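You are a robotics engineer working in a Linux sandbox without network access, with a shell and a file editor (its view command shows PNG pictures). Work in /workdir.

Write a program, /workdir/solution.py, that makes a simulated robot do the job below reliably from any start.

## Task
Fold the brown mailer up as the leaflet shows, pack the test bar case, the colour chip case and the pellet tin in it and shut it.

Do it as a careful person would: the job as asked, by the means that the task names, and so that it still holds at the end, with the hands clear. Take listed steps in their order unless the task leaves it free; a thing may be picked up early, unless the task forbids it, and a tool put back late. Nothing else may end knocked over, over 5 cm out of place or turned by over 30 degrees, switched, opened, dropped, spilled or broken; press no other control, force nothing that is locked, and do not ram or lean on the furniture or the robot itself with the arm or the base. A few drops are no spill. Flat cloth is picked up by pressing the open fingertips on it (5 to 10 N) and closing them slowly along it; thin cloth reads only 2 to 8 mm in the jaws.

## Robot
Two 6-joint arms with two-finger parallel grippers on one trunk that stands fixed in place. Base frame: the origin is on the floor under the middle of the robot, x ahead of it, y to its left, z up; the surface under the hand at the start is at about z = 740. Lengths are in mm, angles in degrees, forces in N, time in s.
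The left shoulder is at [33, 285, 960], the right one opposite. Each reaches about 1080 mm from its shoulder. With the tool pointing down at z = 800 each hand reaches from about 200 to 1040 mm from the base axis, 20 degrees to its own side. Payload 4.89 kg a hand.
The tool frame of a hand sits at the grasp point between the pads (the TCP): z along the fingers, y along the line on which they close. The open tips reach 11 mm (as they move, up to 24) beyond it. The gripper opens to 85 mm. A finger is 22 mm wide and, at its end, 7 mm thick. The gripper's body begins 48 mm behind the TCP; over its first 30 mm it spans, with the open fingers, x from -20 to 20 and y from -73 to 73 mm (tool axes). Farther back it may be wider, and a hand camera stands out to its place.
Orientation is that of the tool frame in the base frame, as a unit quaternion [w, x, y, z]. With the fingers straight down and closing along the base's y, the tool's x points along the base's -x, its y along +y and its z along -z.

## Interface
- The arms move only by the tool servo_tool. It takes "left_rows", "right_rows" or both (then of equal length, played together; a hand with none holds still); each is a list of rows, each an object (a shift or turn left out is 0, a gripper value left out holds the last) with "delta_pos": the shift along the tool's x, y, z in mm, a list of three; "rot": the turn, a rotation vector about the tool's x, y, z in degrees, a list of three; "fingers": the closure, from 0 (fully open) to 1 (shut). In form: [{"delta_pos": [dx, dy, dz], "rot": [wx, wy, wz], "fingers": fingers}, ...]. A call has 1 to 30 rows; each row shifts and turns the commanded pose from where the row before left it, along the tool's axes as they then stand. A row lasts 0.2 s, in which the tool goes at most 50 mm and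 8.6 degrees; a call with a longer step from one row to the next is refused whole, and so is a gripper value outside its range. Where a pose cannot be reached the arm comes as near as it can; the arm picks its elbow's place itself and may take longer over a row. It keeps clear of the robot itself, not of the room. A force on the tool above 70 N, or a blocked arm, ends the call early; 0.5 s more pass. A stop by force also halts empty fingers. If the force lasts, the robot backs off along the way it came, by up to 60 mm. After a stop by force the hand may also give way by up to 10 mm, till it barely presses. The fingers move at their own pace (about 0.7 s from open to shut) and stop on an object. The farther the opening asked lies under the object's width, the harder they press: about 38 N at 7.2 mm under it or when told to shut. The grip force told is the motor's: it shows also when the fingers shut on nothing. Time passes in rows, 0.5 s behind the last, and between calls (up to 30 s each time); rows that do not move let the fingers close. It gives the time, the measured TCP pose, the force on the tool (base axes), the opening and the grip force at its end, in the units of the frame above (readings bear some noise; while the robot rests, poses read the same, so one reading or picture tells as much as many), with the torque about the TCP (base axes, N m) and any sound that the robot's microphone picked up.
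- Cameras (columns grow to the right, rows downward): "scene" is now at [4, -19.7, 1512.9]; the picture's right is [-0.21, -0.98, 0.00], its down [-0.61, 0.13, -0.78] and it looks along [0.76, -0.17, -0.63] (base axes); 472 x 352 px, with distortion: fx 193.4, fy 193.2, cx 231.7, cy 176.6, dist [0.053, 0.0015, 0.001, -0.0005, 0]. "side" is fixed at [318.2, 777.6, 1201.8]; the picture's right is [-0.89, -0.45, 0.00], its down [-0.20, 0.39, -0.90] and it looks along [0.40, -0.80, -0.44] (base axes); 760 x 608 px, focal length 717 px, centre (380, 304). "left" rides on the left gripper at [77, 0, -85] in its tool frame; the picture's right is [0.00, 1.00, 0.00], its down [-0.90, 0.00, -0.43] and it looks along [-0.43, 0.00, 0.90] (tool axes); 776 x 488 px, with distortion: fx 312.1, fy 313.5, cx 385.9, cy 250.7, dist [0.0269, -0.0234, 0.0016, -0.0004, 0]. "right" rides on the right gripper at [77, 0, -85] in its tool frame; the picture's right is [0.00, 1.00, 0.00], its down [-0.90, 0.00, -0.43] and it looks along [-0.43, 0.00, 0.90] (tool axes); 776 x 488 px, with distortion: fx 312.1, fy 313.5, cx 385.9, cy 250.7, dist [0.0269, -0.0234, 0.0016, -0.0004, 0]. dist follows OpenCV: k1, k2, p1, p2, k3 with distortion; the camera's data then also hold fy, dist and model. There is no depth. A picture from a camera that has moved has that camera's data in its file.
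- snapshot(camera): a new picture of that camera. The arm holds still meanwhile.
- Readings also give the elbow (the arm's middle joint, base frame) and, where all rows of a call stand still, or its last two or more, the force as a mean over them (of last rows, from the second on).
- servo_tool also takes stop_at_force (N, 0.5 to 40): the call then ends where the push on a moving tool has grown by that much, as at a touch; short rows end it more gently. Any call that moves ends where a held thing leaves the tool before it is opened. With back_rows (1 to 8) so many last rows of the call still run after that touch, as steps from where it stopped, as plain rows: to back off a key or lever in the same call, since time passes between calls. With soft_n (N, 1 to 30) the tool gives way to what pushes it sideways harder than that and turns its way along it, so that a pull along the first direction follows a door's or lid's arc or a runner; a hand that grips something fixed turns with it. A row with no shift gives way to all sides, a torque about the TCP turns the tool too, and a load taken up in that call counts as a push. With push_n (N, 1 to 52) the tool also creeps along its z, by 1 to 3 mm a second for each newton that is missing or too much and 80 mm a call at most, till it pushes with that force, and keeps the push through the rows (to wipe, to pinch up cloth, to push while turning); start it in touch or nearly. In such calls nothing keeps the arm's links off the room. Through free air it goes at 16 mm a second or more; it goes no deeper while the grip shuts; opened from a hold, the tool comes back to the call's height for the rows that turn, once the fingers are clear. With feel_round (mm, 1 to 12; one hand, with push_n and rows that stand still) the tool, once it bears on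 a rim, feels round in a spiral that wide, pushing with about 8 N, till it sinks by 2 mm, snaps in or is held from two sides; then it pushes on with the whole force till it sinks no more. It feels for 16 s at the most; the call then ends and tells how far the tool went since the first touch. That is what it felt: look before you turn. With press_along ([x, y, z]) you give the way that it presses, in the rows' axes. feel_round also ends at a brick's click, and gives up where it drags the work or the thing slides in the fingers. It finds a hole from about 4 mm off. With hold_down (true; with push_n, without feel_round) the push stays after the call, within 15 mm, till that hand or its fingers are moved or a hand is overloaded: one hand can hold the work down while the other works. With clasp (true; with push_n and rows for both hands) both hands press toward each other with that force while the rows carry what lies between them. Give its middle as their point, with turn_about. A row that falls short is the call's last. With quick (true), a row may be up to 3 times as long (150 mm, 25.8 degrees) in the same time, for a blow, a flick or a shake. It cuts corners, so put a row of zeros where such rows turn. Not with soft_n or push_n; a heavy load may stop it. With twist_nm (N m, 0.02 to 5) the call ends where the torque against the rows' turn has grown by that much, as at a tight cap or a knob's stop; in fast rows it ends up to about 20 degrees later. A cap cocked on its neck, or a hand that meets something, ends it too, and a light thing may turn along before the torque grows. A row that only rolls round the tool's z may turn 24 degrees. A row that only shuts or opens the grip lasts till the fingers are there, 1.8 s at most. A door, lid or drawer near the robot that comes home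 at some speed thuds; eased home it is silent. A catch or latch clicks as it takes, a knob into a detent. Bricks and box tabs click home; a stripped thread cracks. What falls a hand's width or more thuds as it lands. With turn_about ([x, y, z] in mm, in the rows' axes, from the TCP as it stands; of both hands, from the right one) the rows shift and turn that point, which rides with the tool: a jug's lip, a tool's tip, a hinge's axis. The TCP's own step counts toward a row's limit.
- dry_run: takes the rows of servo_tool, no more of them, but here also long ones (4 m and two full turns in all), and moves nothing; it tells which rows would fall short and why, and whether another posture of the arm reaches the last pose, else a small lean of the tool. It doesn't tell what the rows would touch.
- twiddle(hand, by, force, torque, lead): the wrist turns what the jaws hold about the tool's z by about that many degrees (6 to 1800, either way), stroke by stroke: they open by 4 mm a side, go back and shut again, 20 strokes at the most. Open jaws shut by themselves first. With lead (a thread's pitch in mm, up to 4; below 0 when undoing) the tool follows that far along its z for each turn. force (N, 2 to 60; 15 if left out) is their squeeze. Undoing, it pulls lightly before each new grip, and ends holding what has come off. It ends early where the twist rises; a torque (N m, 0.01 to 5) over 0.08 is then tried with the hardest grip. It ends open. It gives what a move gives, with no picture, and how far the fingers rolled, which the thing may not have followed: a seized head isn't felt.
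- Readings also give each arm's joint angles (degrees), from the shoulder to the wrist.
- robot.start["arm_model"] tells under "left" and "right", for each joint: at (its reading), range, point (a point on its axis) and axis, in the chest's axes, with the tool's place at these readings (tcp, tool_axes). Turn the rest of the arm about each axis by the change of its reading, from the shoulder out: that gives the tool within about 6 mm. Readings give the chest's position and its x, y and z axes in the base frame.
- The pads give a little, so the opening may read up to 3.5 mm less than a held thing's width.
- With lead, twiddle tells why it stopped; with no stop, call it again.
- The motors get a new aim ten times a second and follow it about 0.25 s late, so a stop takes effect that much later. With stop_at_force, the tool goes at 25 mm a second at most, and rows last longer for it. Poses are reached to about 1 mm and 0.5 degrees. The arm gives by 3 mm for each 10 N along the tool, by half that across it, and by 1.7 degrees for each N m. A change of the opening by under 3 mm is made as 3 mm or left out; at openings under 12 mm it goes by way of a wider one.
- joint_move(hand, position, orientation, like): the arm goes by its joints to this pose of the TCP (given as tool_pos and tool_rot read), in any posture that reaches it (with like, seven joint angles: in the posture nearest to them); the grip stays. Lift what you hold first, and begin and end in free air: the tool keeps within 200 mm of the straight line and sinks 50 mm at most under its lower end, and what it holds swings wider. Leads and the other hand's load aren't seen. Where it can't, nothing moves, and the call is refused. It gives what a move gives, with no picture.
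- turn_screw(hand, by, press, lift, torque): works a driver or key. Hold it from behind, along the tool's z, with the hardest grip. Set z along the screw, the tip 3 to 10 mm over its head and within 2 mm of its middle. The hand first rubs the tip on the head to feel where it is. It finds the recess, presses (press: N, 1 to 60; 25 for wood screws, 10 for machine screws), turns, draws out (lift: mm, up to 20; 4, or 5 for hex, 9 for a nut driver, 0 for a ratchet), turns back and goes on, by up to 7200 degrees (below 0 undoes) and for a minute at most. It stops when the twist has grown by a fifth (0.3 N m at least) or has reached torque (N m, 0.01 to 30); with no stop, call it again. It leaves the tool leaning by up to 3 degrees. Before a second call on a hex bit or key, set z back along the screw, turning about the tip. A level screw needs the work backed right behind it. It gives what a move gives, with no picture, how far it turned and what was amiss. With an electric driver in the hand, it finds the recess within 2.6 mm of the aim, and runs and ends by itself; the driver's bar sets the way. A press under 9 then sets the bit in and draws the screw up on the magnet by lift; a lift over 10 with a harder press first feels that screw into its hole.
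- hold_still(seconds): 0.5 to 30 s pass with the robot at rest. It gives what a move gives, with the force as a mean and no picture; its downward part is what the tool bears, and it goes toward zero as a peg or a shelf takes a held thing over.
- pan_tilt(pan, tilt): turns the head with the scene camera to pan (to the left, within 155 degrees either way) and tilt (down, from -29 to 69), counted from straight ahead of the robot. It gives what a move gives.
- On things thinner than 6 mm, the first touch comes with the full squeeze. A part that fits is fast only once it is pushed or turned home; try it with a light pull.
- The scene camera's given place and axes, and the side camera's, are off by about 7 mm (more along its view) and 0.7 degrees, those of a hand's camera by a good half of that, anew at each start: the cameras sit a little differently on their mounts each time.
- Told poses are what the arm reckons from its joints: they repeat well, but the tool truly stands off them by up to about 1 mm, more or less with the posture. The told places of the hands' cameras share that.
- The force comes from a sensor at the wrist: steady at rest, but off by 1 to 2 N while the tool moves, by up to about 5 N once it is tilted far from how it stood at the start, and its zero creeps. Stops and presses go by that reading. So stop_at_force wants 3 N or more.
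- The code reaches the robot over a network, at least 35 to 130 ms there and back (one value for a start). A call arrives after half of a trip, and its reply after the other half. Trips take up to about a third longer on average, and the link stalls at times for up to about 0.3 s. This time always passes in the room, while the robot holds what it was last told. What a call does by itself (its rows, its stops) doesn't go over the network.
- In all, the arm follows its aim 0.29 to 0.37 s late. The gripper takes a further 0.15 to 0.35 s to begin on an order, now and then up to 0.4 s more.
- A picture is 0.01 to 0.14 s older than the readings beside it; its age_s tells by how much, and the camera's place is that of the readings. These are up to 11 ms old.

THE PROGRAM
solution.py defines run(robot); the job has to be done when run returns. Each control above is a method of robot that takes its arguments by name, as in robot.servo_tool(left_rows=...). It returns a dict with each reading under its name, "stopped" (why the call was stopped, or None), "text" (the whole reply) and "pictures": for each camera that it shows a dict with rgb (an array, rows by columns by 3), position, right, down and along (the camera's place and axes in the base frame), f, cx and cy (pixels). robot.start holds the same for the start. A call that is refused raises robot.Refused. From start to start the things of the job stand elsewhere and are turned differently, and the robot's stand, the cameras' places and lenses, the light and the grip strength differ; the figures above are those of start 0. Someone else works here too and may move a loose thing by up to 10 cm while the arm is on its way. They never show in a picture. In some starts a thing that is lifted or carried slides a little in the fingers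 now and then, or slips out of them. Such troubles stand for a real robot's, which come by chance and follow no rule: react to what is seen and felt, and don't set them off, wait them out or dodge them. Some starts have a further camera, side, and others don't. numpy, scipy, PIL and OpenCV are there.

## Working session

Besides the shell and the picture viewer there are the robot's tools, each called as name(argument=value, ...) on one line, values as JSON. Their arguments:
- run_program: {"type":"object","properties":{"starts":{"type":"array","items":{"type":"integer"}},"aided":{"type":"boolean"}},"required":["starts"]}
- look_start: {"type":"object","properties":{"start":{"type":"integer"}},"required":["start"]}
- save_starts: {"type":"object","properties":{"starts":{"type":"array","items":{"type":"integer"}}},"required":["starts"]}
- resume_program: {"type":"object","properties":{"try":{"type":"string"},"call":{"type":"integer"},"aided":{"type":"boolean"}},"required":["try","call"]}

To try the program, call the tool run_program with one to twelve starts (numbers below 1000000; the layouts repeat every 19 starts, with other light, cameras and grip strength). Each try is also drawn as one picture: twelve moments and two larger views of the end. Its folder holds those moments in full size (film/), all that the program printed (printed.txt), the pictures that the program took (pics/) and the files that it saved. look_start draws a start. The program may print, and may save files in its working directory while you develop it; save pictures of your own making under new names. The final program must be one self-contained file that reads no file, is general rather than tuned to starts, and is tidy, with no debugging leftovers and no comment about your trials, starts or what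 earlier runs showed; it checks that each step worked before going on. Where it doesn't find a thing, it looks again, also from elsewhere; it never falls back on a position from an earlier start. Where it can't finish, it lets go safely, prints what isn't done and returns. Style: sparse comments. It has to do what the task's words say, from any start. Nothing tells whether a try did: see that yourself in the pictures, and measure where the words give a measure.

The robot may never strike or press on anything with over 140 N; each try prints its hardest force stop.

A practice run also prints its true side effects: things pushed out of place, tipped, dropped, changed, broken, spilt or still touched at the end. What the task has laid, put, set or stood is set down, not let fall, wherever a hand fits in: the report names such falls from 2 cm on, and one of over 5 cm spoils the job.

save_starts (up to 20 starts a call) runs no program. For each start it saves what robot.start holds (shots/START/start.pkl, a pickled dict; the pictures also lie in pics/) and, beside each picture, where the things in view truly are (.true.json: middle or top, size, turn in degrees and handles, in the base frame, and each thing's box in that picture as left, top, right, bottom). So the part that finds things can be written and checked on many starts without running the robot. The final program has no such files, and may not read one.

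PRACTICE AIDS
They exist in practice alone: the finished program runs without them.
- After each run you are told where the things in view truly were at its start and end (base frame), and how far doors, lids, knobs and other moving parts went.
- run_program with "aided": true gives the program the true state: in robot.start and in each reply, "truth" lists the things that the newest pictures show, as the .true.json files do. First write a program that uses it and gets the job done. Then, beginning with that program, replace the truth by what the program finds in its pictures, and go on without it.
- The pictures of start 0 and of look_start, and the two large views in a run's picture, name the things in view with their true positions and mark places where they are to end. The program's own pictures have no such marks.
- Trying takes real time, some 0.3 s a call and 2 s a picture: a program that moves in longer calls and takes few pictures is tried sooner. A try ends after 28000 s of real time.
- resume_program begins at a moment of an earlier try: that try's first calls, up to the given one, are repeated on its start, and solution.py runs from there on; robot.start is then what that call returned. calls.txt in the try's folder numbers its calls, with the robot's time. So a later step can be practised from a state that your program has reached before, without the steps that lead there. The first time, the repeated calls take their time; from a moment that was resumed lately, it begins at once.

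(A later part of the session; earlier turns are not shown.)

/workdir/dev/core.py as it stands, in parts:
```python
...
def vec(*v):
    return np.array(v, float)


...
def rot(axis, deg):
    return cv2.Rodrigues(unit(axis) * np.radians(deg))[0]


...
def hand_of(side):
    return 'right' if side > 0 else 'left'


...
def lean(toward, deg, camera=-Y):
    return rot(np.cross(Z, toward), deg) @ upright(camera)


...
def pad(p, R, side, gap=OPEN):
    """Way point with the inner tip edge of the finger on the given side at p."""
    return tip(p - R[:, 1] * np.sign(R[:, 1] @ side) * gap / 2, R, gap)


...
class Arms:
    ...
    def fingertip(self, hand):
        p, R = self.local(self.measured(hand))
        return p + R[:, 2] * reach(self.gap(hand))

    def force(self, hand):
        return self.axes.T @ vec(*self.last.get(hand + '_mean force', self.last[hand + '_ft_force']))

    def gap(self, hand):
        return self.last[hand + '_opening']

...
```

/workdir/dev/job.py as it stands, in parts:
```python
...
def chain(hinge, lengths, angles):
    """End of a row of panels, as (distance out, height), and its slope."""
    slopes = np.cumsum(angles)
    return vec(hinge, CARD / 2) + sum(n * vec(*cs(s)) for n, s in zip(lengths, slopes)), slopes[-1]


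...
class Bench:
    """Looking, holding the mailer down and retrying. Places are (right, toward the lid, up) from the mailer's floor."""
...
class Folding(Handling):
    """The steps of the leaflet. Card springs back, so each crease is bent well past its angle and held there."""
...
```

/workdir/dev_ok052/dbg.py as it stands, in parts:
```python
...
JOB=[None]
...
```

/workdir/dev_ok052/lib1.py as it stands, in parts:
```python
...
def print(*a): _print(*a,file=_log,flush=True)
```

```bash
cd /workdir; cat > tmp/p3.py <<'E'
import glob,re,sys
for d in sorted(sum((glob.glob(a) for a in sys.argv[1:]),[])):
    T=open(d+'/log.txt').read()
    for side in ('right','left'):
        if f'STEP lock the {side}' not in T: continue
        L=T.split(f'STEP lock the {side}')[1].split('STEP')[0].split('not yet')[0].split('\n')
        S=[l for l in L if f'{side} inner=' in l and f'{side} top=' in l and l.startswith('   c')]
        g=lambda l,k:float(re.search(f'{side} {k}=(-?[\\d.]+)',l)[1])
        S=[l for l in S if g(l,'top')>60 and g(l,'inner')>80]
        k=[i for i,l in enumerate(S) if 33<float(re.search(r'o=([\d.]+)',l)[1])<35.5 and i>1]
        if not k: continue
        k=k[0]
        print(d[5:],side[0],' | '.join(f"{re.search(r':\[(.*?)\]',l)[1].split()[0]} F={','.join(re.search(r'F=\[(.*?)\]',l)[1].split())} o={re.search(r'o=([\d.]+)',l)[1]} {g(l,'top'):.0f}/{g(l,'top')+g(l,'inner'):.0f}" for l in S[k-2:k]),f"| {g(S[k],'top'):.0f}/{g(S[k],'top')+g(S[k],'inner'):.0f}",sum(l.count('click') for l in L))
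E
python3 tmp/p3.py 'runs/048*' 'runs/047*'; cat > dev/w_lock.py <<'E'
_i2=Bench.__init__
def init2(s,robot):
    _i2(s,robot); s.straight=True
Bench.__init__=init2
def tab(tag,side):
    o=SPY[0].last; T={t['name'].replace('brown mailer ',''):t.get('now') for t in o.get('truth',[])}; h=hand_of(side)
    a=[T.get(f'{h} {k}') for k in ('outer wall','wall top','inner wall')]; a[0]=a[0] or 89.9
    J=JOB[0]
    if None in a: print('T',tag,'hidden',J.arms.force(h),J.arms.gap(h)); return
    print('T',tag,a,'sum',round(a[1]+a[2],1),'tab',chain(98.3,(63,6.9,63.8),a)[0].round(2).tolist(),'tip',J.arms.fingertip(h),'F',J.arms.force(h),'o',J.arms.gap(h),o.get(h+'_gripper_force'),o.get('heard') or '')
E
```

```text
047_start42 r 96.8 F=3.,-2.6,-2.8 o=9.6 69/180 | 96.6 F=3.7,-4.7,12.5 o=9.6 74/181 | 74/179 2
047_start42 l -94.8 F=-1.7,0.9,-5.9 o=9.6 70/180 | -94.8 F=-2.6,-3.6,13.2 o=9.6 70/180 | 75/179 2
048_start59 r 95.1 F=0.4,0.9,-0.4 o=9.2 71/180 | 95.1 F=1.7,-3.9,26.2 o=9.5 81/180 | 81/180 2
048_start59 l -96.6 F=2.5,2.2,-7.4 o=9.5 73/180 | -96.3 F=-2.1,-4.3,21.4 o=9.5 81/180 | 81/179 2
048_start60 r 96.2 F=6.7,-0.1,-1.8 o=9.2 69/180 | 96. F=10.4,-8.6,27. o=9.2 69/180 | 69/178 0
048_start60 l -95.7 F=-3.2,-1.,-5.7 o=9.2 70/180 | -95.7 F=-4.6,-5.9,25.3 o=9.6 72/180 | 75/179 2
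048_start61 r 97.1 F=5.7,-1.1,-6.4 o=9.7 70/180 | 97. F=6.6,-6.5,23.8 o=9.7 70/180 | 74/180 2
048_start61 l -97. F=-3.2,-1.8,-5.1 o=9.1 69/180 | -97. F=-5.6,-6.,21. o=9.7 80/181 | 80/180 2
048_start62 r 96.4 F=1.9,-1.8,-5.1 o=9.3 69/180 | 96.1 F=4.8,-7.4,22.5 o=9.6 80/181 | 80/180 2
048_start62 l -95.9 F=-2.,2.2,-3.9 o=9.3 70/181 | -95.7 F=-5.9,-6.3,26.4 o=9.6 71/181 | 74/179 2
048_start63 r 95.2 F=1.2,-0.7,-4.5 o=9.5 70/180 | 95.1 F=1.8,-3.5,18.9 o=9.5 80/180 | 80/180 2
048_start63 l -96. F=-1.1,-2.2,-3.6 o=9.5 70/180 | -96.1 F=-3.9,-5.7,19.1 o=9.5 81/181 | 81/180 2
048_start64 r 95.7 F=0.1,-1.9,-0.7 o=9.1 71/180 | 95.4 F=3.6,-8.8,26.2 o=9.6 80/180 | 80/179 2
048_start64 l -96. F=-1.2,-1.8,2.3 o=9.6 80/180 | -96. F=-3.,-6.3,28.7 o=9.6 80/180 | 80/179 2
048_start65 r 93.2 F=-6.2,0.1,-0.1 o=9.5 79/181 | 93.2 F=-1.8,-8.7,28.1 o=9.5 80/181 | 81/179 2
048_start65 l -96.5 F=-3.2,-0.7,1.8 o=9.5 69/180 | -96.5 F=-6.9,-9.3,31.4 o=9.5 70/180 | 69/178 0
048_start66 r 95.8 F=-1.5,-2.8,-0.4 o=9.1 70/180 | 95.4 F=1.8,-5.9,25.4 o=9.5 81/180 | 81/180 2
048_start66 l -97.5 F=-7.1,-3.,1.5 o=9.5 80/180 | -97.5 F=-10.7,-12.,33.7 o=9.5 80/180 | 80/179 2
048_start68 r 96.8 F=2.9,-0.5,-7.7 o=9.4 70/181 | 96.6 F=6.1,-7.,25.3 o=9.4 70/180 | 73/179 2
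048_start68 l -95.7 F=-1.5,3.5,-4.2 o=9.7 70/180 | -95.4 F=-5.8,-6.6,26.9 o=9.7 71/180 | 75/179 2
048_start69 r 96.3 F=2.1,1.,1.1 o=9.6 77/181 | 96. F=6.4,-7.7,31.3 o=9.6 78/180 | 78/179 2
048_start69 l -96.3 F=-2.2,-1.1,-3.6 o=9.2 72/180 | -96.1 F=-3.6,-5.1,25.4 o=9.2 72/180 | 76/179 2
048_start70 r 95.8 F=2.5,-0.,-4.9 o=9.2 70/180 | 95.5 F=5.7,-8.4,26.9 o=9.2 71/180 | 74/179 2
048_start70 l -95.5 F=0.9,-0.,1.7 o=9.5 80/180 | -95.1 F=-2.5,-9.,29.9 o=9.5 81/181 | 81/179 2
048_start74 r 96.1 F=1.2,2.9,-0.4 o=9.2 70/180 | 96. F=2.5,-6.1,28.5 o=9.2 71/180 | 74/179 2
048_start74 l -96.6 F=-7.7,-0.3,-2.1 o=9.2 69/180 | -96.5 F=-11.3,-5.2,27.5 o=9.6 70/180 | 75/179 2
```

```bash
cd /workdir; cat > dev/w_exp1.py <<'E'
def exp(self,side,attempt):
    arms,hand,out=self.arms,hand_of(side),side*X
    def at(p,tilt,gap): return pad(vec(side*p[0],-14,p[1]),lean(out,tilt),-out,gap)
    old=self.go; stage=[0]
    class Done(Exception): pass
    def go(s,*way,**o):
        if len(way)==1 and way[0][2]==1: raise Done
        return old(s,*way,**o)
    self.go=go
    try: _iw(self,side,attempt)
    except Done: pass
    self.go=old
    p,R,_=at((90.1,28),0,11)
    def G(tag,dz,gap,yaw=0,rest=4,step=2,turn=1.5):
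        self.go(side,(p+dz*Z,rot(Z,yaw)@R,gap),step=step,turn=turn,rest=rest); tab(tag,side)
    tab('swept',side)
    def reset():
        G(' pinch',0,1); G(' up',4,1,rest=1); G(' open',4,34); G('RESET',0,34,rest=1)
    G('pinch',0,1); G('open13',0,13)
    for k in range(2):
        reset(); G('a hard',0,1); G('a open',0,20)
        reset(); G('b 7',0,7); G('b down',-4,7); G('b open',0,20)
        reset(); G('c 13',0,13)
        for y in (4,7,10,13,10,7,4,0): G(f'c yaw{y}',0,13,y,rest=1)
    raise SystemExit
_iw=Folding.inner_wall; Folding.inner_wall=exp
E
./B from=053_start110:'lock the right' with=w_lock with=w_exp1
```

```text
lock the right inner wall call 272
```

resume_program(try="053_start110", call=272, aided=true)

```text
start 110: the program ran to its end; ended at 778 s after 62 calls; force stops 0; side effects: parcel is still touched; picture: runs/054_start110/film.png
truly, at the start (base frame, mm): brown mailer middle [829.0, -73.0, 741.0], turned 50.0 degrees; test bar case middle [802.0, 292.0, 749.0], turned -46.0 degrees; brown mailer inside top [826.0, -70.0, 743.0], turned 50.0 degrees; colour chip case middle [599.0, 282.0, 748.0], turned 46.0 degrees; pellet tin middle [780.0, -471.0, 749.0], turned -166.0 degrees; brown mailer left lid wing middle [625.0, -44.0, 741.0], turned to 0.0 degrees (shut 90.0, open 0.0); brown mailer left back ear middle [686.0, -108.0, 741.0], turned to 0.0 degrees (shut 90.0, open 0.0); brown mailer left inner wall middle [701.0, -224.0, 741.0], turned to 0.0 degrees (shut 90.0, open 0.0); brown mailer left wall top middle [723.0, -198.0, 741.0], turned to 0.0 degrees (shut 90.0, open 0.0); brown mailer tuck flap middle [633.0, 94.0, 741.0], turned to -0.0 degrees (shut 90.0, open 0.0); brown mailer left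 outer wall middle [745.0, -172.0, 741.0], turned to -0.0 degrees (shut 90.0, open 0.0); brown mailer right lid wing middle [767.0, 125.0, 741.0], turned to 0.0 degrees (shut 90.0, open 0.0); brown mailer lid middle [696.0, 40.0, 741.0], turned to -0.0 degrees (shut 90.0, open 0.0); brown mailer back wall middle [762.0, -16.0, 741.0], turned to -0.0 degrees (shut 90.0, open 0.0); brown mailer left front ear middle [818.0, -220.0, 741.0], turned to -0.0 degrees (shut 90.0, open 0.0); brown mailer right back ear middle [841.0, 75.0, 741.0], turned to 0.0 degrees (shut 90.0, open 0.0)
truly, at the end (base frame, mm): brown mailer middle [637.0, -3.0, 741.0], turned -91.0 degrees; test bar case middle [798.0, 378.0, 749.0], turned -45.0 degrees; brown mailer inside top [641.0, -3.0, 743.0], turned -91.0 degrees; colour chip case middle [596.0, 378.0, 748.0], turned 46.0 degrees; pellet tin middle [780.0, -471.0, 749.0], turned -166.0 degrees; brown mailer right wall top middle [636.0, -98.0, 805.0], turned to 77.9 degrees (shut 90.0, open 0.0); brown mailer right inner wall middle [636.0, -95.0, 775.0], turned to 101.3 degrees (shut 90.0, open 0.0); brown mailer right outer wall middle [636.0, -102.0, 773.0], turned to 89.6 degrees (shut 90.0, open 0.0); brown mailer right front ear middle [603.0, -98.0, 773.0], turned to 89.5 degrees (shut 90.0, open 0.0); brown mailer right back ear middle [671.0, -99.0, 774.0], turned to 89.5 degrees (shut 90.0, open 0.0); brown mailer front wall middle [579.0, -2.0, 773.0], turned to 86.7 degrees (shut 90.0, open 0.0); brown mailer left front ear middle [605.0, 94.0, 773.0], turned to 86.1 degrees (shut 90.0, open 0.0); brown mailer left back ear middle [673.0, 92.0, 774.0], turned to 87.8 degrees (shut 90.0, open 0.0); brown mailer back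 wall middle [697.0, -4.0, 773.0], turned to 84.5 degrees (shut 90.0, open 0.0); brown mailer left outer wall middle [639.0, 118.0, 764.0], turned to 44.1 degrees (shut 90.0, open 0.0); brown mailer right lid wing middle [704.0, -114.0, 859.0], turned to 0.1 degrees (shut 90.0, open 0.0)
truly, parts that move: brown mailer left lid wing turns from 90 (shut) to 0 (open) degrees: 0 at the start, -0.1 to 0.1 on the way, 0 at the end; brown mailer left back ear turns from 90 (shut) to 0 (open) degrees: 0 at the start, -42.8 to 149.7 on the way, 87.8 at the end; brown mailer left inner wall turns from 90 (shut) to 0 (open) degrees: 0 at the start, 0 to 37.1 on the way, 19.1 at the end; brown mailer left wall top turns from 90 (shut) to 0 (open) degrees: 0 at the start, -1.5 to 8.9 on the way, 1.3 at the end; brown mailer tuck flap turns from 90 (shut) to 0 (open) degrees: -0 at the start, -0.1 to 0.5 on the way, 0.4 at the end; brown mailer left outer wall turns from 90 (shut) to 0 (open) degrees: -0 at the start, -0.1 to 88.3 on the way, 44.1 at the end; brown mailer right lid wing turns from 90 (shut) to 0 (open) degrees: 0 at the start, 0 to 3.6 on the way, 0.1 at the end; brown mailer lid turns from 90 (shut) to 0 (open) degrees: -0 at the start, -3.1 to 14.9 on the way, -0.1 at the end
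```

```bash
cd /workdir; grep "^T\|STOP\|END\|lock" runs/054*/log.txt | cut -c1-170
```

```text
STEP lock the right inner wall call 272 t=655
  !! STOP 277 stopped in row 12 (right hand): the held thing left the tool; the commanded pose is now the measured one
T swept [89.7, 69.6, 107.3] sum 176.9 tab [88.39, 3.05] tip [ 95.6 -13.1  26.8] F [-0.7  2.  -2.3] o 11.6 3.0 
T pinch [90.0, 70.0, 110.1] sum 180.1 tab [91.93, 2.86] tip [ 96.4 -13.5  27.1] F [ 1.8  2.  -0.5] o 9.2 32.8 
T open13 [89.9, 69.3, 109.5] sum 178.8 tab [90.51, 2.97] tip [ 96.4 -13.8  27.4] F [-0.2 -0.8 -0.1] o 13.3 0.0 
T  pinch [90.0, 70.6, 109.5] sum 180.1 tab [91.9, 2.79] tip [ 96.5 -13.4  27. ] F [ 0.1 -0.5  0.4] o 9.2 43.8 
T  up [90.0, 70.5, 109.6] sum 180.1 tab [91.91, 2.8] tip [ 96.5 -13.7  27.1] F [ 1.7  3.4 -9. ] o 9.2 43.2 
T  open [89.8, 71.1, 107.9] sum 179.0 tab [90.66, 2.77] tip [ 96.3 -14.1  28.2] F [-0.2  0.  -0.8] o 34.1 0.0 
T RESET [89.8, 71.3, 107.7] sum 179.0 tab [90.66, 2.75] tip [ 95.  -14.1  29.2] F [0.9 0.2 0. ] o 34.1 0.1 
T a hard [90.1, 72.1, 108.0] sum 180.1 tab [91.84, 2.61] tip [ 96.2 -14.1  27.7] F [2.3 1.1 0.1] o 9.6 43.8 
T a open [89.8, 72.3, 106.7] sum 179.0 tab [90.62, 2.63] tip [ 95.2 -14.5  28. ] F [ 0.5 -0.1 -0.4] o 20.0 0.0 
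T  pinch [90.2, 72.8, 107.3] sum 180.1 tab [91.82, 2.52] tip [ 96.3 -14.2  27.3] F [ 1.9 -0.6  0.8] o 9.2 43.5 
T  up [90.1, 72.7, 107.5] sum 180.2 tab [91.93, 2.54] tip [ 96.4 -14.1  27.4] F [  2.1   0.6 -11.9] o 9.2 43.6 
T  open [89.8, 72.6, 106.4] sum 179.0 tab [90.61, 2.6] tip [ 96.2 -14.   28.3] F [-0.1 -0.6 -0.4] o 34.1 0.1 
T RESET [89.8, 72.6, 106.4] sum 179.0 tab [90.61, 2.6] tip [ 95.2 -13.7  29.1] F [-0.2 -0.   0.2] o 34.1 0.0 
T b 7 [90.2, 73.4, 106.7] sum 180.1 tab [91.79, 2.45] tip [ 96.3 -14.4  27.5] F [ 2.  -0.8 -0. ] o 9.6 11.2 
T b down [90.3, 73.4, 106.7] sum 180.1 tab [91.79, 2.44] tip [ 96.2 -14.3  27.5] F [ 3.3 -3.5  7.8] o 9.6 10.7 
T b open [89.7, 73.7, 105.4] sum 179.1 tab [90.68, 2.48] tip [ 95.4 -13.7  27.7] F [ 0.   0.1 -0.1] o 19.6 0.1 
T  pinch [90.0, 74.5, 105.8] sum 180.3 tab [91.99, 2.34] tip [ 96.5 -14.4  28.1] F [ 2.6 -0.8  1. ] o 9.6 43.8 
T  up [90.0, 74.2, 106.0] sum 180.2 tab [91.88, 2.38] tip [ 96.5 -14.4  28.2] F [ 2.2  2.9 -9.5] o 9.6 43.6 
T  open [89.7, 74.1, 105.0] sum 179.1 tab [90.67, 2.44] tip [ 96.5 -14.6  29.6] F [ 0.3 -0.4 -0.3] o 34.1 0.1 
T RESET [89.7, 74.1, 105.0] sum 179.1 tab [90.67, 2.44] tip [ 95.4 -13.8  29.1] F [0.4 0.1 0.2] o 34.1 0.2 
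T c 13 [89.7, 74.1, 105.0] sum 179.1 tab [90.67, 2.44] tip [ 95.4 -14.5  27.5] F [-0.1  0.1 -0.1] o 13.3 0.1 
T c yaw4 [89.7, 74.2, 105.0] sum 179.2 tab [90.78, 2.42] tip [ 95.5 -13.8  27.6] F [ 0.  -0.4  0.1] o 13.3 0.1 
T c yaw7 [89.7, 74.2, 105.0] sum 179.2 tab [90.78, 2.42] tip [ 95.9 -13.9  27.7] F [ 1.4 -1.   0.8] o 13.3 0.9 
T c yaw10 [90.3, 74.7, 104.8] sum 179.5 tab [91.08, 2.29] tip [ 95.9 -14.3  27.8] F [ 2.5 -2.1  1.4] o 14.0 2.4 
T c yaw13 [90.3, 75.3, 104.9] sum 180.2 tab [91.84, 2.22] tip [ 96.2 -14.3  27.7] F [ 3.3 -1.1 -0.2] o 14.8 4.7 
  !! STOP 303 stopped in row 3 (right hand): the held thing left the tool; the commanded pose is now the measured one
T c yaw10 [90.3, 76.7, 102.8] sum 179.5 tab [91.02, 2.05] tip [ 95.9 -13.9  27.8] F [ 2.2 -0.2  0.9] o 14.0 2.4 
T c yaw7 [90.1, 76.7, 102.5] sum 179.2 tab [90.69, 2.08] tip [ 95.6 -13.9  28. ] F [ 2.5  1.1 -0.6] o 13.7 1.6 
T c yaw4 [89.7, 76.7, 102.4] sum 179.1 tab [90.59, 2.14] tip [ 95.6 -14.3  28.5] F [ 0.  -0.4 -0.3] o 13.3 0.4 
T c yaw0 [89.7, 76.7, 102.4] sum 179.1 tab [90.59, 2.14] tip [ 95.6 -13.9  28.3] F [ 0.3 -0.1 -0.2] o 13.3 0.0 
T  pinch [90.0, 77.2, 103.1] sum 180.3 tab [91.91, 2.03] tip [ 96.3 -14.4  27.8] F [ 2.4 -0.7  0.4] o 9.6 43.6 
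T  up [90.0, 76.9, 103.4] sum 180.3 tab [91.91, 2.06] tip [ 96.4 -14.4  27.8] F [ 2.   1.8 -9.9] o 9.6 44.1 
T  open [89.7, 76.8, 102.4] sum 179.2 tab [90.7, 2.12] tip [ 96.3 -14.2  28.8] F [ 0.1 -0.4 -0.3] o 34.1 0.1 
T RESET [89.7, 76.8, 102.4] sum 179.2 tab [90.7, 2.12] tip [ 95.5 -13.7  29.4] F [-0.3 -0.3 -0.5] o 34.1 0.0 
T a hard [90.1, 77.1, 103.2] sum 180.3 tab [91.91, 2.03] tip [ 96.4 -14.4  27.8] F [ 1.8 -0.2  0.6] o 9.2 43.8 
T a open [89.7, 77.0, 102.2] sum 179.2 tab [90.69, 2.1] tip [ 95.2 -13.7  28.5] F [ 1.1 -0.4  0. ] o 20.0 0.1 
T  pinch [90.0, 77.5, 102.8] sum 180.3 tab [91.9, 1.99] tip [ 96.6 -13.8  28.1] F [ 2.3 -0.3  0.6] o 9.6 44.0 
T  up [89.9, 77.4, 102.9] sum 180.3 tab [91.9, 2.02] tip [ 96.6 -14.   28.1] F [ 2.3  1.4 -4.5] o 9.6 44.3 
T  open [89.7, 77.3, 101.9] sum 179.2 tab [90.68, 2.06] tip [ 96.6 -14.4  29.3] F [ 0.1  0.4 -0.2] o 34.1 0.1 
T RESET [89.7, 77.3, 101.9] sum 179.2 tab [90.68, 2.06] tip [ 95.5 -13.6  29.1] F [-0.2  0.1  0.5] o 34.1 0.0 
T b 7 [90.0, 78.0, 102.3] sum 180.3 tab [91.88, 1.94] tip [ 96.3 -14.3  28.4] F [ 2.  -1.2  1. ] o 9.6 10.5 
T b down [90.2, 78.0, 102.3] sum 180.3 tab [91.88, 1.91] tip [ 96.2 -14.2  28.3] F [ 3.8 -4.  10.3] o 9.6 10.4 
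T b open [89.6, 77.9, 101.3] sum 179.2 tab [90.67, 2.01] tip [ 95.  -14.   28.2] F [ 0.4 -0.   0.3] o 20.0 0.0 
T  pinch [90.2, 77.9, 102.5] sum 180.4 tab [92.0, 1.93] tip [ 96.6 -14.5  28.6] F [ 2.6 -1.4  1.6] o 9.6 43.7 
T  up [90.1, 77.7, 102.7] sum 180.4 tab [92.0, 1.96] tip [ 96.6 -14.5  28.7] F [ 2.6 -0.6 -6.9] o 9.6 43.9 
T  open [89.7, 77.3, 101.9] sum 179.2 tab [90.68, 2.06] tip [ 96.5 -14.5  30.2] F [ 0.  -0.5 -0. ] o 34.1 0.1 
T RESET [89.7, 77.3, 101.9] sum 179.2 tab [90.68, 2.06] tip [ 95.4 -14.4  29. ] F [0.3 0.  0.3] o 34.1 0.1 
T c 13 [89.7, 77.3, 101.9] sum 179.2 tab [90.68, 2.06] tip [ 95.4 -14.   28.6] F [ 0.2 -0.   0.1] o 13.3 0.1 
T c yaw4 [89.7, 77.3, 101.9] sum 179.2 tab [90.68, 2.06] tip [ 95.6 -14.   28.1] F [ 0.7 -0.8 -0.1] o 13.3 0.3 
T c yaw7 [90.0, 77.2, 102.0] sum 179.2 tab [90.68, 2.03] tip [ 95.8 -14.2  28.2] F [ 2.9 -0.8 -0.6] o 13.7 1.8 
T c yaw10 [90.0, 77.6, 102.2] sum 179.8 tab [91.34, 1.98] tip [ 96.5 -14.   28. ] F [ 1.8 -1.4  1. ] o 14.0 2.0 
T c yaw13 [90.3, 77.7, 102.6] sum 180.3 tab [91.89, 1.94] tip [ 96.4 -14.3  28. ] F [ 3.3 -1.3  0.6] o 14.8 7.3 
  !! STOP 330 stopped in row 3 (right hand): the held thing left the tool; the commanded pose is now the measured one
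T c yaw10 [90.3, 77.9, 102.3] sum 180.2 tab [91.77, 1.91] tip [ 96.4 -13.7  28.1] F [2.6 1.1 0.7] o 13.7 3.0 
T c yaw7 [90.3, 77.9, 101.3] sum 179.2 tab [90.66, 1.91] tip [ 96.  -13.4  28. ] F [2.7 0.8 0.7] o 13.3 0.6 
T c yaw4 [90.3, 77.9, 101.3] sum 179.2 tab [90.66, 1.91] tip [ 95.5 -13.4  27.9] F [1.9 1.1 1. ] o 13.3 1.3 
T c yaw0 [89.6, 77.9, 101.3] sum 179.2 tab [90.67, 2.01] tip [ 95.5 -14.   27.6] F [-0.3 -0.  -0.3] o 12.7 0.0 
END t=778 real=251
```

```bash
cd /workdir && ls && ls dev && cat B && wc -l dev/core.py dev/see.py dev/job.py && cat dev/core.py
```

```text
B
L
LC
LS
dev
dev_ok036
dev_ok043
dev_ok045
dev_ok047
dev_ok052
dev_old
final_v1.py
pics
runs
shots
solution.py
start0
tmp
core.py
dbg.py
dry.py
e1.py
e10.py
e11.py
e12.py
e13.py
e14.py
e2.py
e3.py
e4.py
e5.py
e6.py
e7.py
e8.py
e9.py
fold.py
fold_old1.py
job.py
lib0.py
lib1.py
looks.py
m.py
model.py
see.py
util.py
v.py
w_d1.py
w_drop.py
w_exp1.py
w_lock.py
w_straight.py
w_sync.py
w_sync2.py
x1.py
#!/usr/bin/env python3
# ./B [final] [until=STEP] [from=RUN:STEP]
import sys,pickle,ast
src=''.join(open(f'/workdir/dev/{f}.py').read() for f in ('core','see','job'))
if 'final' not in sys.argv:
    src+=open('/workdir/dev/dbg.py').read()
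    for a in sys.argv[1:]:
        k,v=a.split('=',1)
        if k=='until': src+=f'UNTIL={v!r}\n'
        if k=='from':
            r,w,*as_=v.split(':'); S=pickle.load(open(f'/workdir/runs/{r}/saved.pkl','rb')); w=[x for x in S if w in x][0]
            src+=f'RESUME={(as_[0] if as_ else w,S[w])!r}\n'; print(w,'call',pickle.loads(S[w])[0])
        if k=='with': src+=open(f'/workdir/dev/{v}.py').read()
ast.parse(src); open('/workdir/solution.py','w').write(src)
  196 dev/core.py
  389 dev/see.py
  799 dev/job.py
 1384 total
"""Folds the brown mailer, packs the two cases and the tin in it and shuts it. Lengths in mm, angles in degrees."""
import re
from collections import namedtuple
from contextlib import suppress

import cv2
import numpy as np
from scipy.spatial.transform import Rotation

X, Y, Z = np.eye(3)
HANDS, SIDES = ('left', 'right'), (-1, 1)
CARD = 2.6
OPEN = 85.0


def vec(*v):
    return np.array(v, float)


def unit(v):
    v = np.asarray(v, float)
    return v / np.linalg.norm(v)


def rot(axis, deg):
    return cv2.Rodrigues(unit(axis) * np.radians(deg))[0]


def cs(deg):
    return np.cos(np.radians(deg)), np.sin(np.radians(deg))


def wrap(deg, period=360):
    return (deg + period / 2) % period - period / 2


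def hand_of(side):
    return 'right' if side > 0 else 'left'


def span(a, b, step):
    return np.linspace(a, b, int(np.ceil(abs(b - a) / step)) + 1)


def upright(camera=-Y):
    """Tool pointing down, with its camera toward the given side."""
    x = unit(camera)
    return np.c_[x, np.cross(-Z, x), -Z]


def lean(toward, deg, camera=-Y):
    return rot(np.cross(Z, toward), deg) @ upright(camera)


def reach(gap):
    """How far the fingertips stand beyond the TCP at an opening."""
    return np.sqrt(57.5 ** 2 - (gap / 2 - 5.7) ** 2) - 32.9


def tip(p, R, gap=0.0):
    """Way point with the middle between the fingertips at p."""
    return np.asarray(p, float) - R[:, 2] * reach(gap), R, gap


def pad(p, R, side, gap=OPEN):
    """Way point with the inner tip edge of the finger on the given side at p."""
    return tip(p - R[:, 1] * np.sign(R[:, 1] @ side) * gap / 2, R, gap)


def watch(eye, target, camera=-Y):
    """Way point from which the hand's camera, standing at eye, sees the target clear of the fingers."""
    back = unit(np.subtract(eye, target))
    R = lean(back * (1, 1, 0), np.degrees(np.arccos(back[2])), camera) @ rot(Y, 12)
    return eye - R @ (77, 0, -85), R, OPEN


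class Trouble(Exception):
    """A step went wrong and may be tried again."""


class Arms:
    """Moves both hands through way points given in a frame that lies on the table."""

    def __init__(self, robot):
        self.robot, self.last, self.aim = robot, robot.start, {}
        self.origin, self.axes = np.zeros(3), np.eye(3)
        self.clicks = 0
        self.sync(*HANDS)

    def call(self, tool, **arguments):
        try:
            self.last = getattr(self.robot, tool)(**arguments)
        except self.robot.Refused as refusal:
            raise Trouble(str(refusal)) from refusal
        self.clicks += str(self.last.get('heard')).count('click')
        return self.last

    def wait(self, seconds):
        self.call('hold_still', seconds=seconds)

    def set_frame(self, origin, yaw):
        self.origin, self.axes = vec(*origin), rot(Z, yaw)

    def measured(self, hand):
        w, x, y, z = self.last[hand + '_tool_rot']
        return vec(*self.last[hand + '_tool_pos']), Rotation.from_quat([x, y, z, w]).as_matrix()

    def sync(self, *hands):
        for hand in hands:
            self.aim[hand] = self.measured(hand)

    def local(self, pose):
        return self.axes.T @ (pose[0] - self.origin), self.axes.T @ pose[1]

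    def at(self, hand):
        return self.local(self.aim[hand])

    def fingertip(self, hand):
        p, R = self.local(self.measured(hand))
        return p + R[:, 2] * reach(self.gap(hand))

    def force(self, hand):
        return self.axes.T @ vec(*self.last.get(hand + '_mean force', self.last[hand + '_ft_force']))

    def gap(self, hand):
        return self.last[hand + '_opening']

    def plan(self, ways, step, turn):
        """Cuts way points into rows; each comes with its end pose and the number of its way point."""
        plan, now = [], {h: self.aim[h] for h in ways}
        for i in range(max(map(len, ways.values()))):
            legs = {}
            for hand, way in ways.items():
                p, R, gap = way[min(i, len(way) - 1)]
                spin = Rotation.from_matrix(now[hand][1].T @ self.axes @ R).as_rotvec(degrees=True)
                legs[hand] = self.origin + self.axes @ p - now[hand][0], spin, gap
            n = max(max(np.linalg.norm(d) / step, np.linalg.norm(s) / turn) for d, s, _ in legs.values())
            n = max(1, int(np.ceil(n - 1e-6)))
            for _ in range(n):
                rows = {}
                for hand, (shift, spin, gap) in legs.items():
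                    p, R = now[hand]
                    rows[hand] = {'delta_pos': (R.T @ shift / n).tolist(), 'rot': (spin / n).tolist()}
                    if gap is not None:
                        rows[hand]['fingers'] = float(np.clip(1 - gap / OPEN, 0, 1))
                    now[hand] = p + shift / n, R @ Rotation.from_rotvec(spin / n, degrees=True).as_matrix()
                plan.append((rows, dict(now), i))
        return plan

    def move(self, ways, step=40.0, turn=8.0, rest=0, laden=False, **options):
        """Plays lists of (position, axes, opening) per hand together; tells whether a touch ended it."""
        for _ in range(8):
            plan = self.plan(ways, step, turn)
            plan += [({h: {} for h in ways}, *plan[-1][1:])] * rest
            for i in range(0, len(plan), 30):
                part = plan[i:i + 30]
                rows = {h + '_rows': [p[0][h] for p in part] for h in ways}
                why = self.call('servo_tool', **rows, **options)['stopped']
                if why:
                    break
                self.aim.update(part[-1][1])
            else:
                if any(np.linalg.norm(self.aim[h][0] - self.measured(h)[0]) > 30 for h in ways):
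                    self.sync(*ways)
                    raise Trouble('a pose was out of reach')
                return False
            self.sync(*ways)
            if 'as was asked' in why:
                return True
            if laden or 'left the tool' not in why:
                raise Trouble(why)
            # Card that touches both fingers counts as held, and its leaving them is no mishap.
            row = re.search(r'row (\d+)', why)
            k = part[min(int(row[1]), len(part)) - 1 if row else 0][2]
            ways = {h: way[min(k, len(way) - 1):] for h, way in ways.items()}
        raise Trouble('the move was stopped again and again')

    def shift(self, hand, by, gap=None, **options):
        p, R = self.at(hand)
        return self.move({hand: [(p + by, R, gap)]}, **options)

    def feel(self, hand, by, force=3, step=1.0, **options):
        """Moves until the hand touches something; tells whether it did."""
        return self.shift(hand, by, step=step, stop_at_force=force, **options)

    def press(self, hand, force, drag=(0, 0, 0)):
        """Bears down and keeps doing so; drag leans the fingertip against a push to come."""
        R = self.aim[hand][1]
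        rows = [{}] * 6 + [{'delta_pos': (R.T @ self.axes @ vec(*drag) / 2).tolist()}] * 2 + [{}] * 2
        for _ in range(4):
            self.call('servo_tool', **{hand + '_rows': rows}, push_n=force, hold_down=True,
                      press_along=(R.T @ -Z).tolist())
            self.sync(hand)
            if not self.last['stopped'] and self.force(hand)[2] > 0.7 * force:
                return
        raise Trouble('the hand could not bear down')
```

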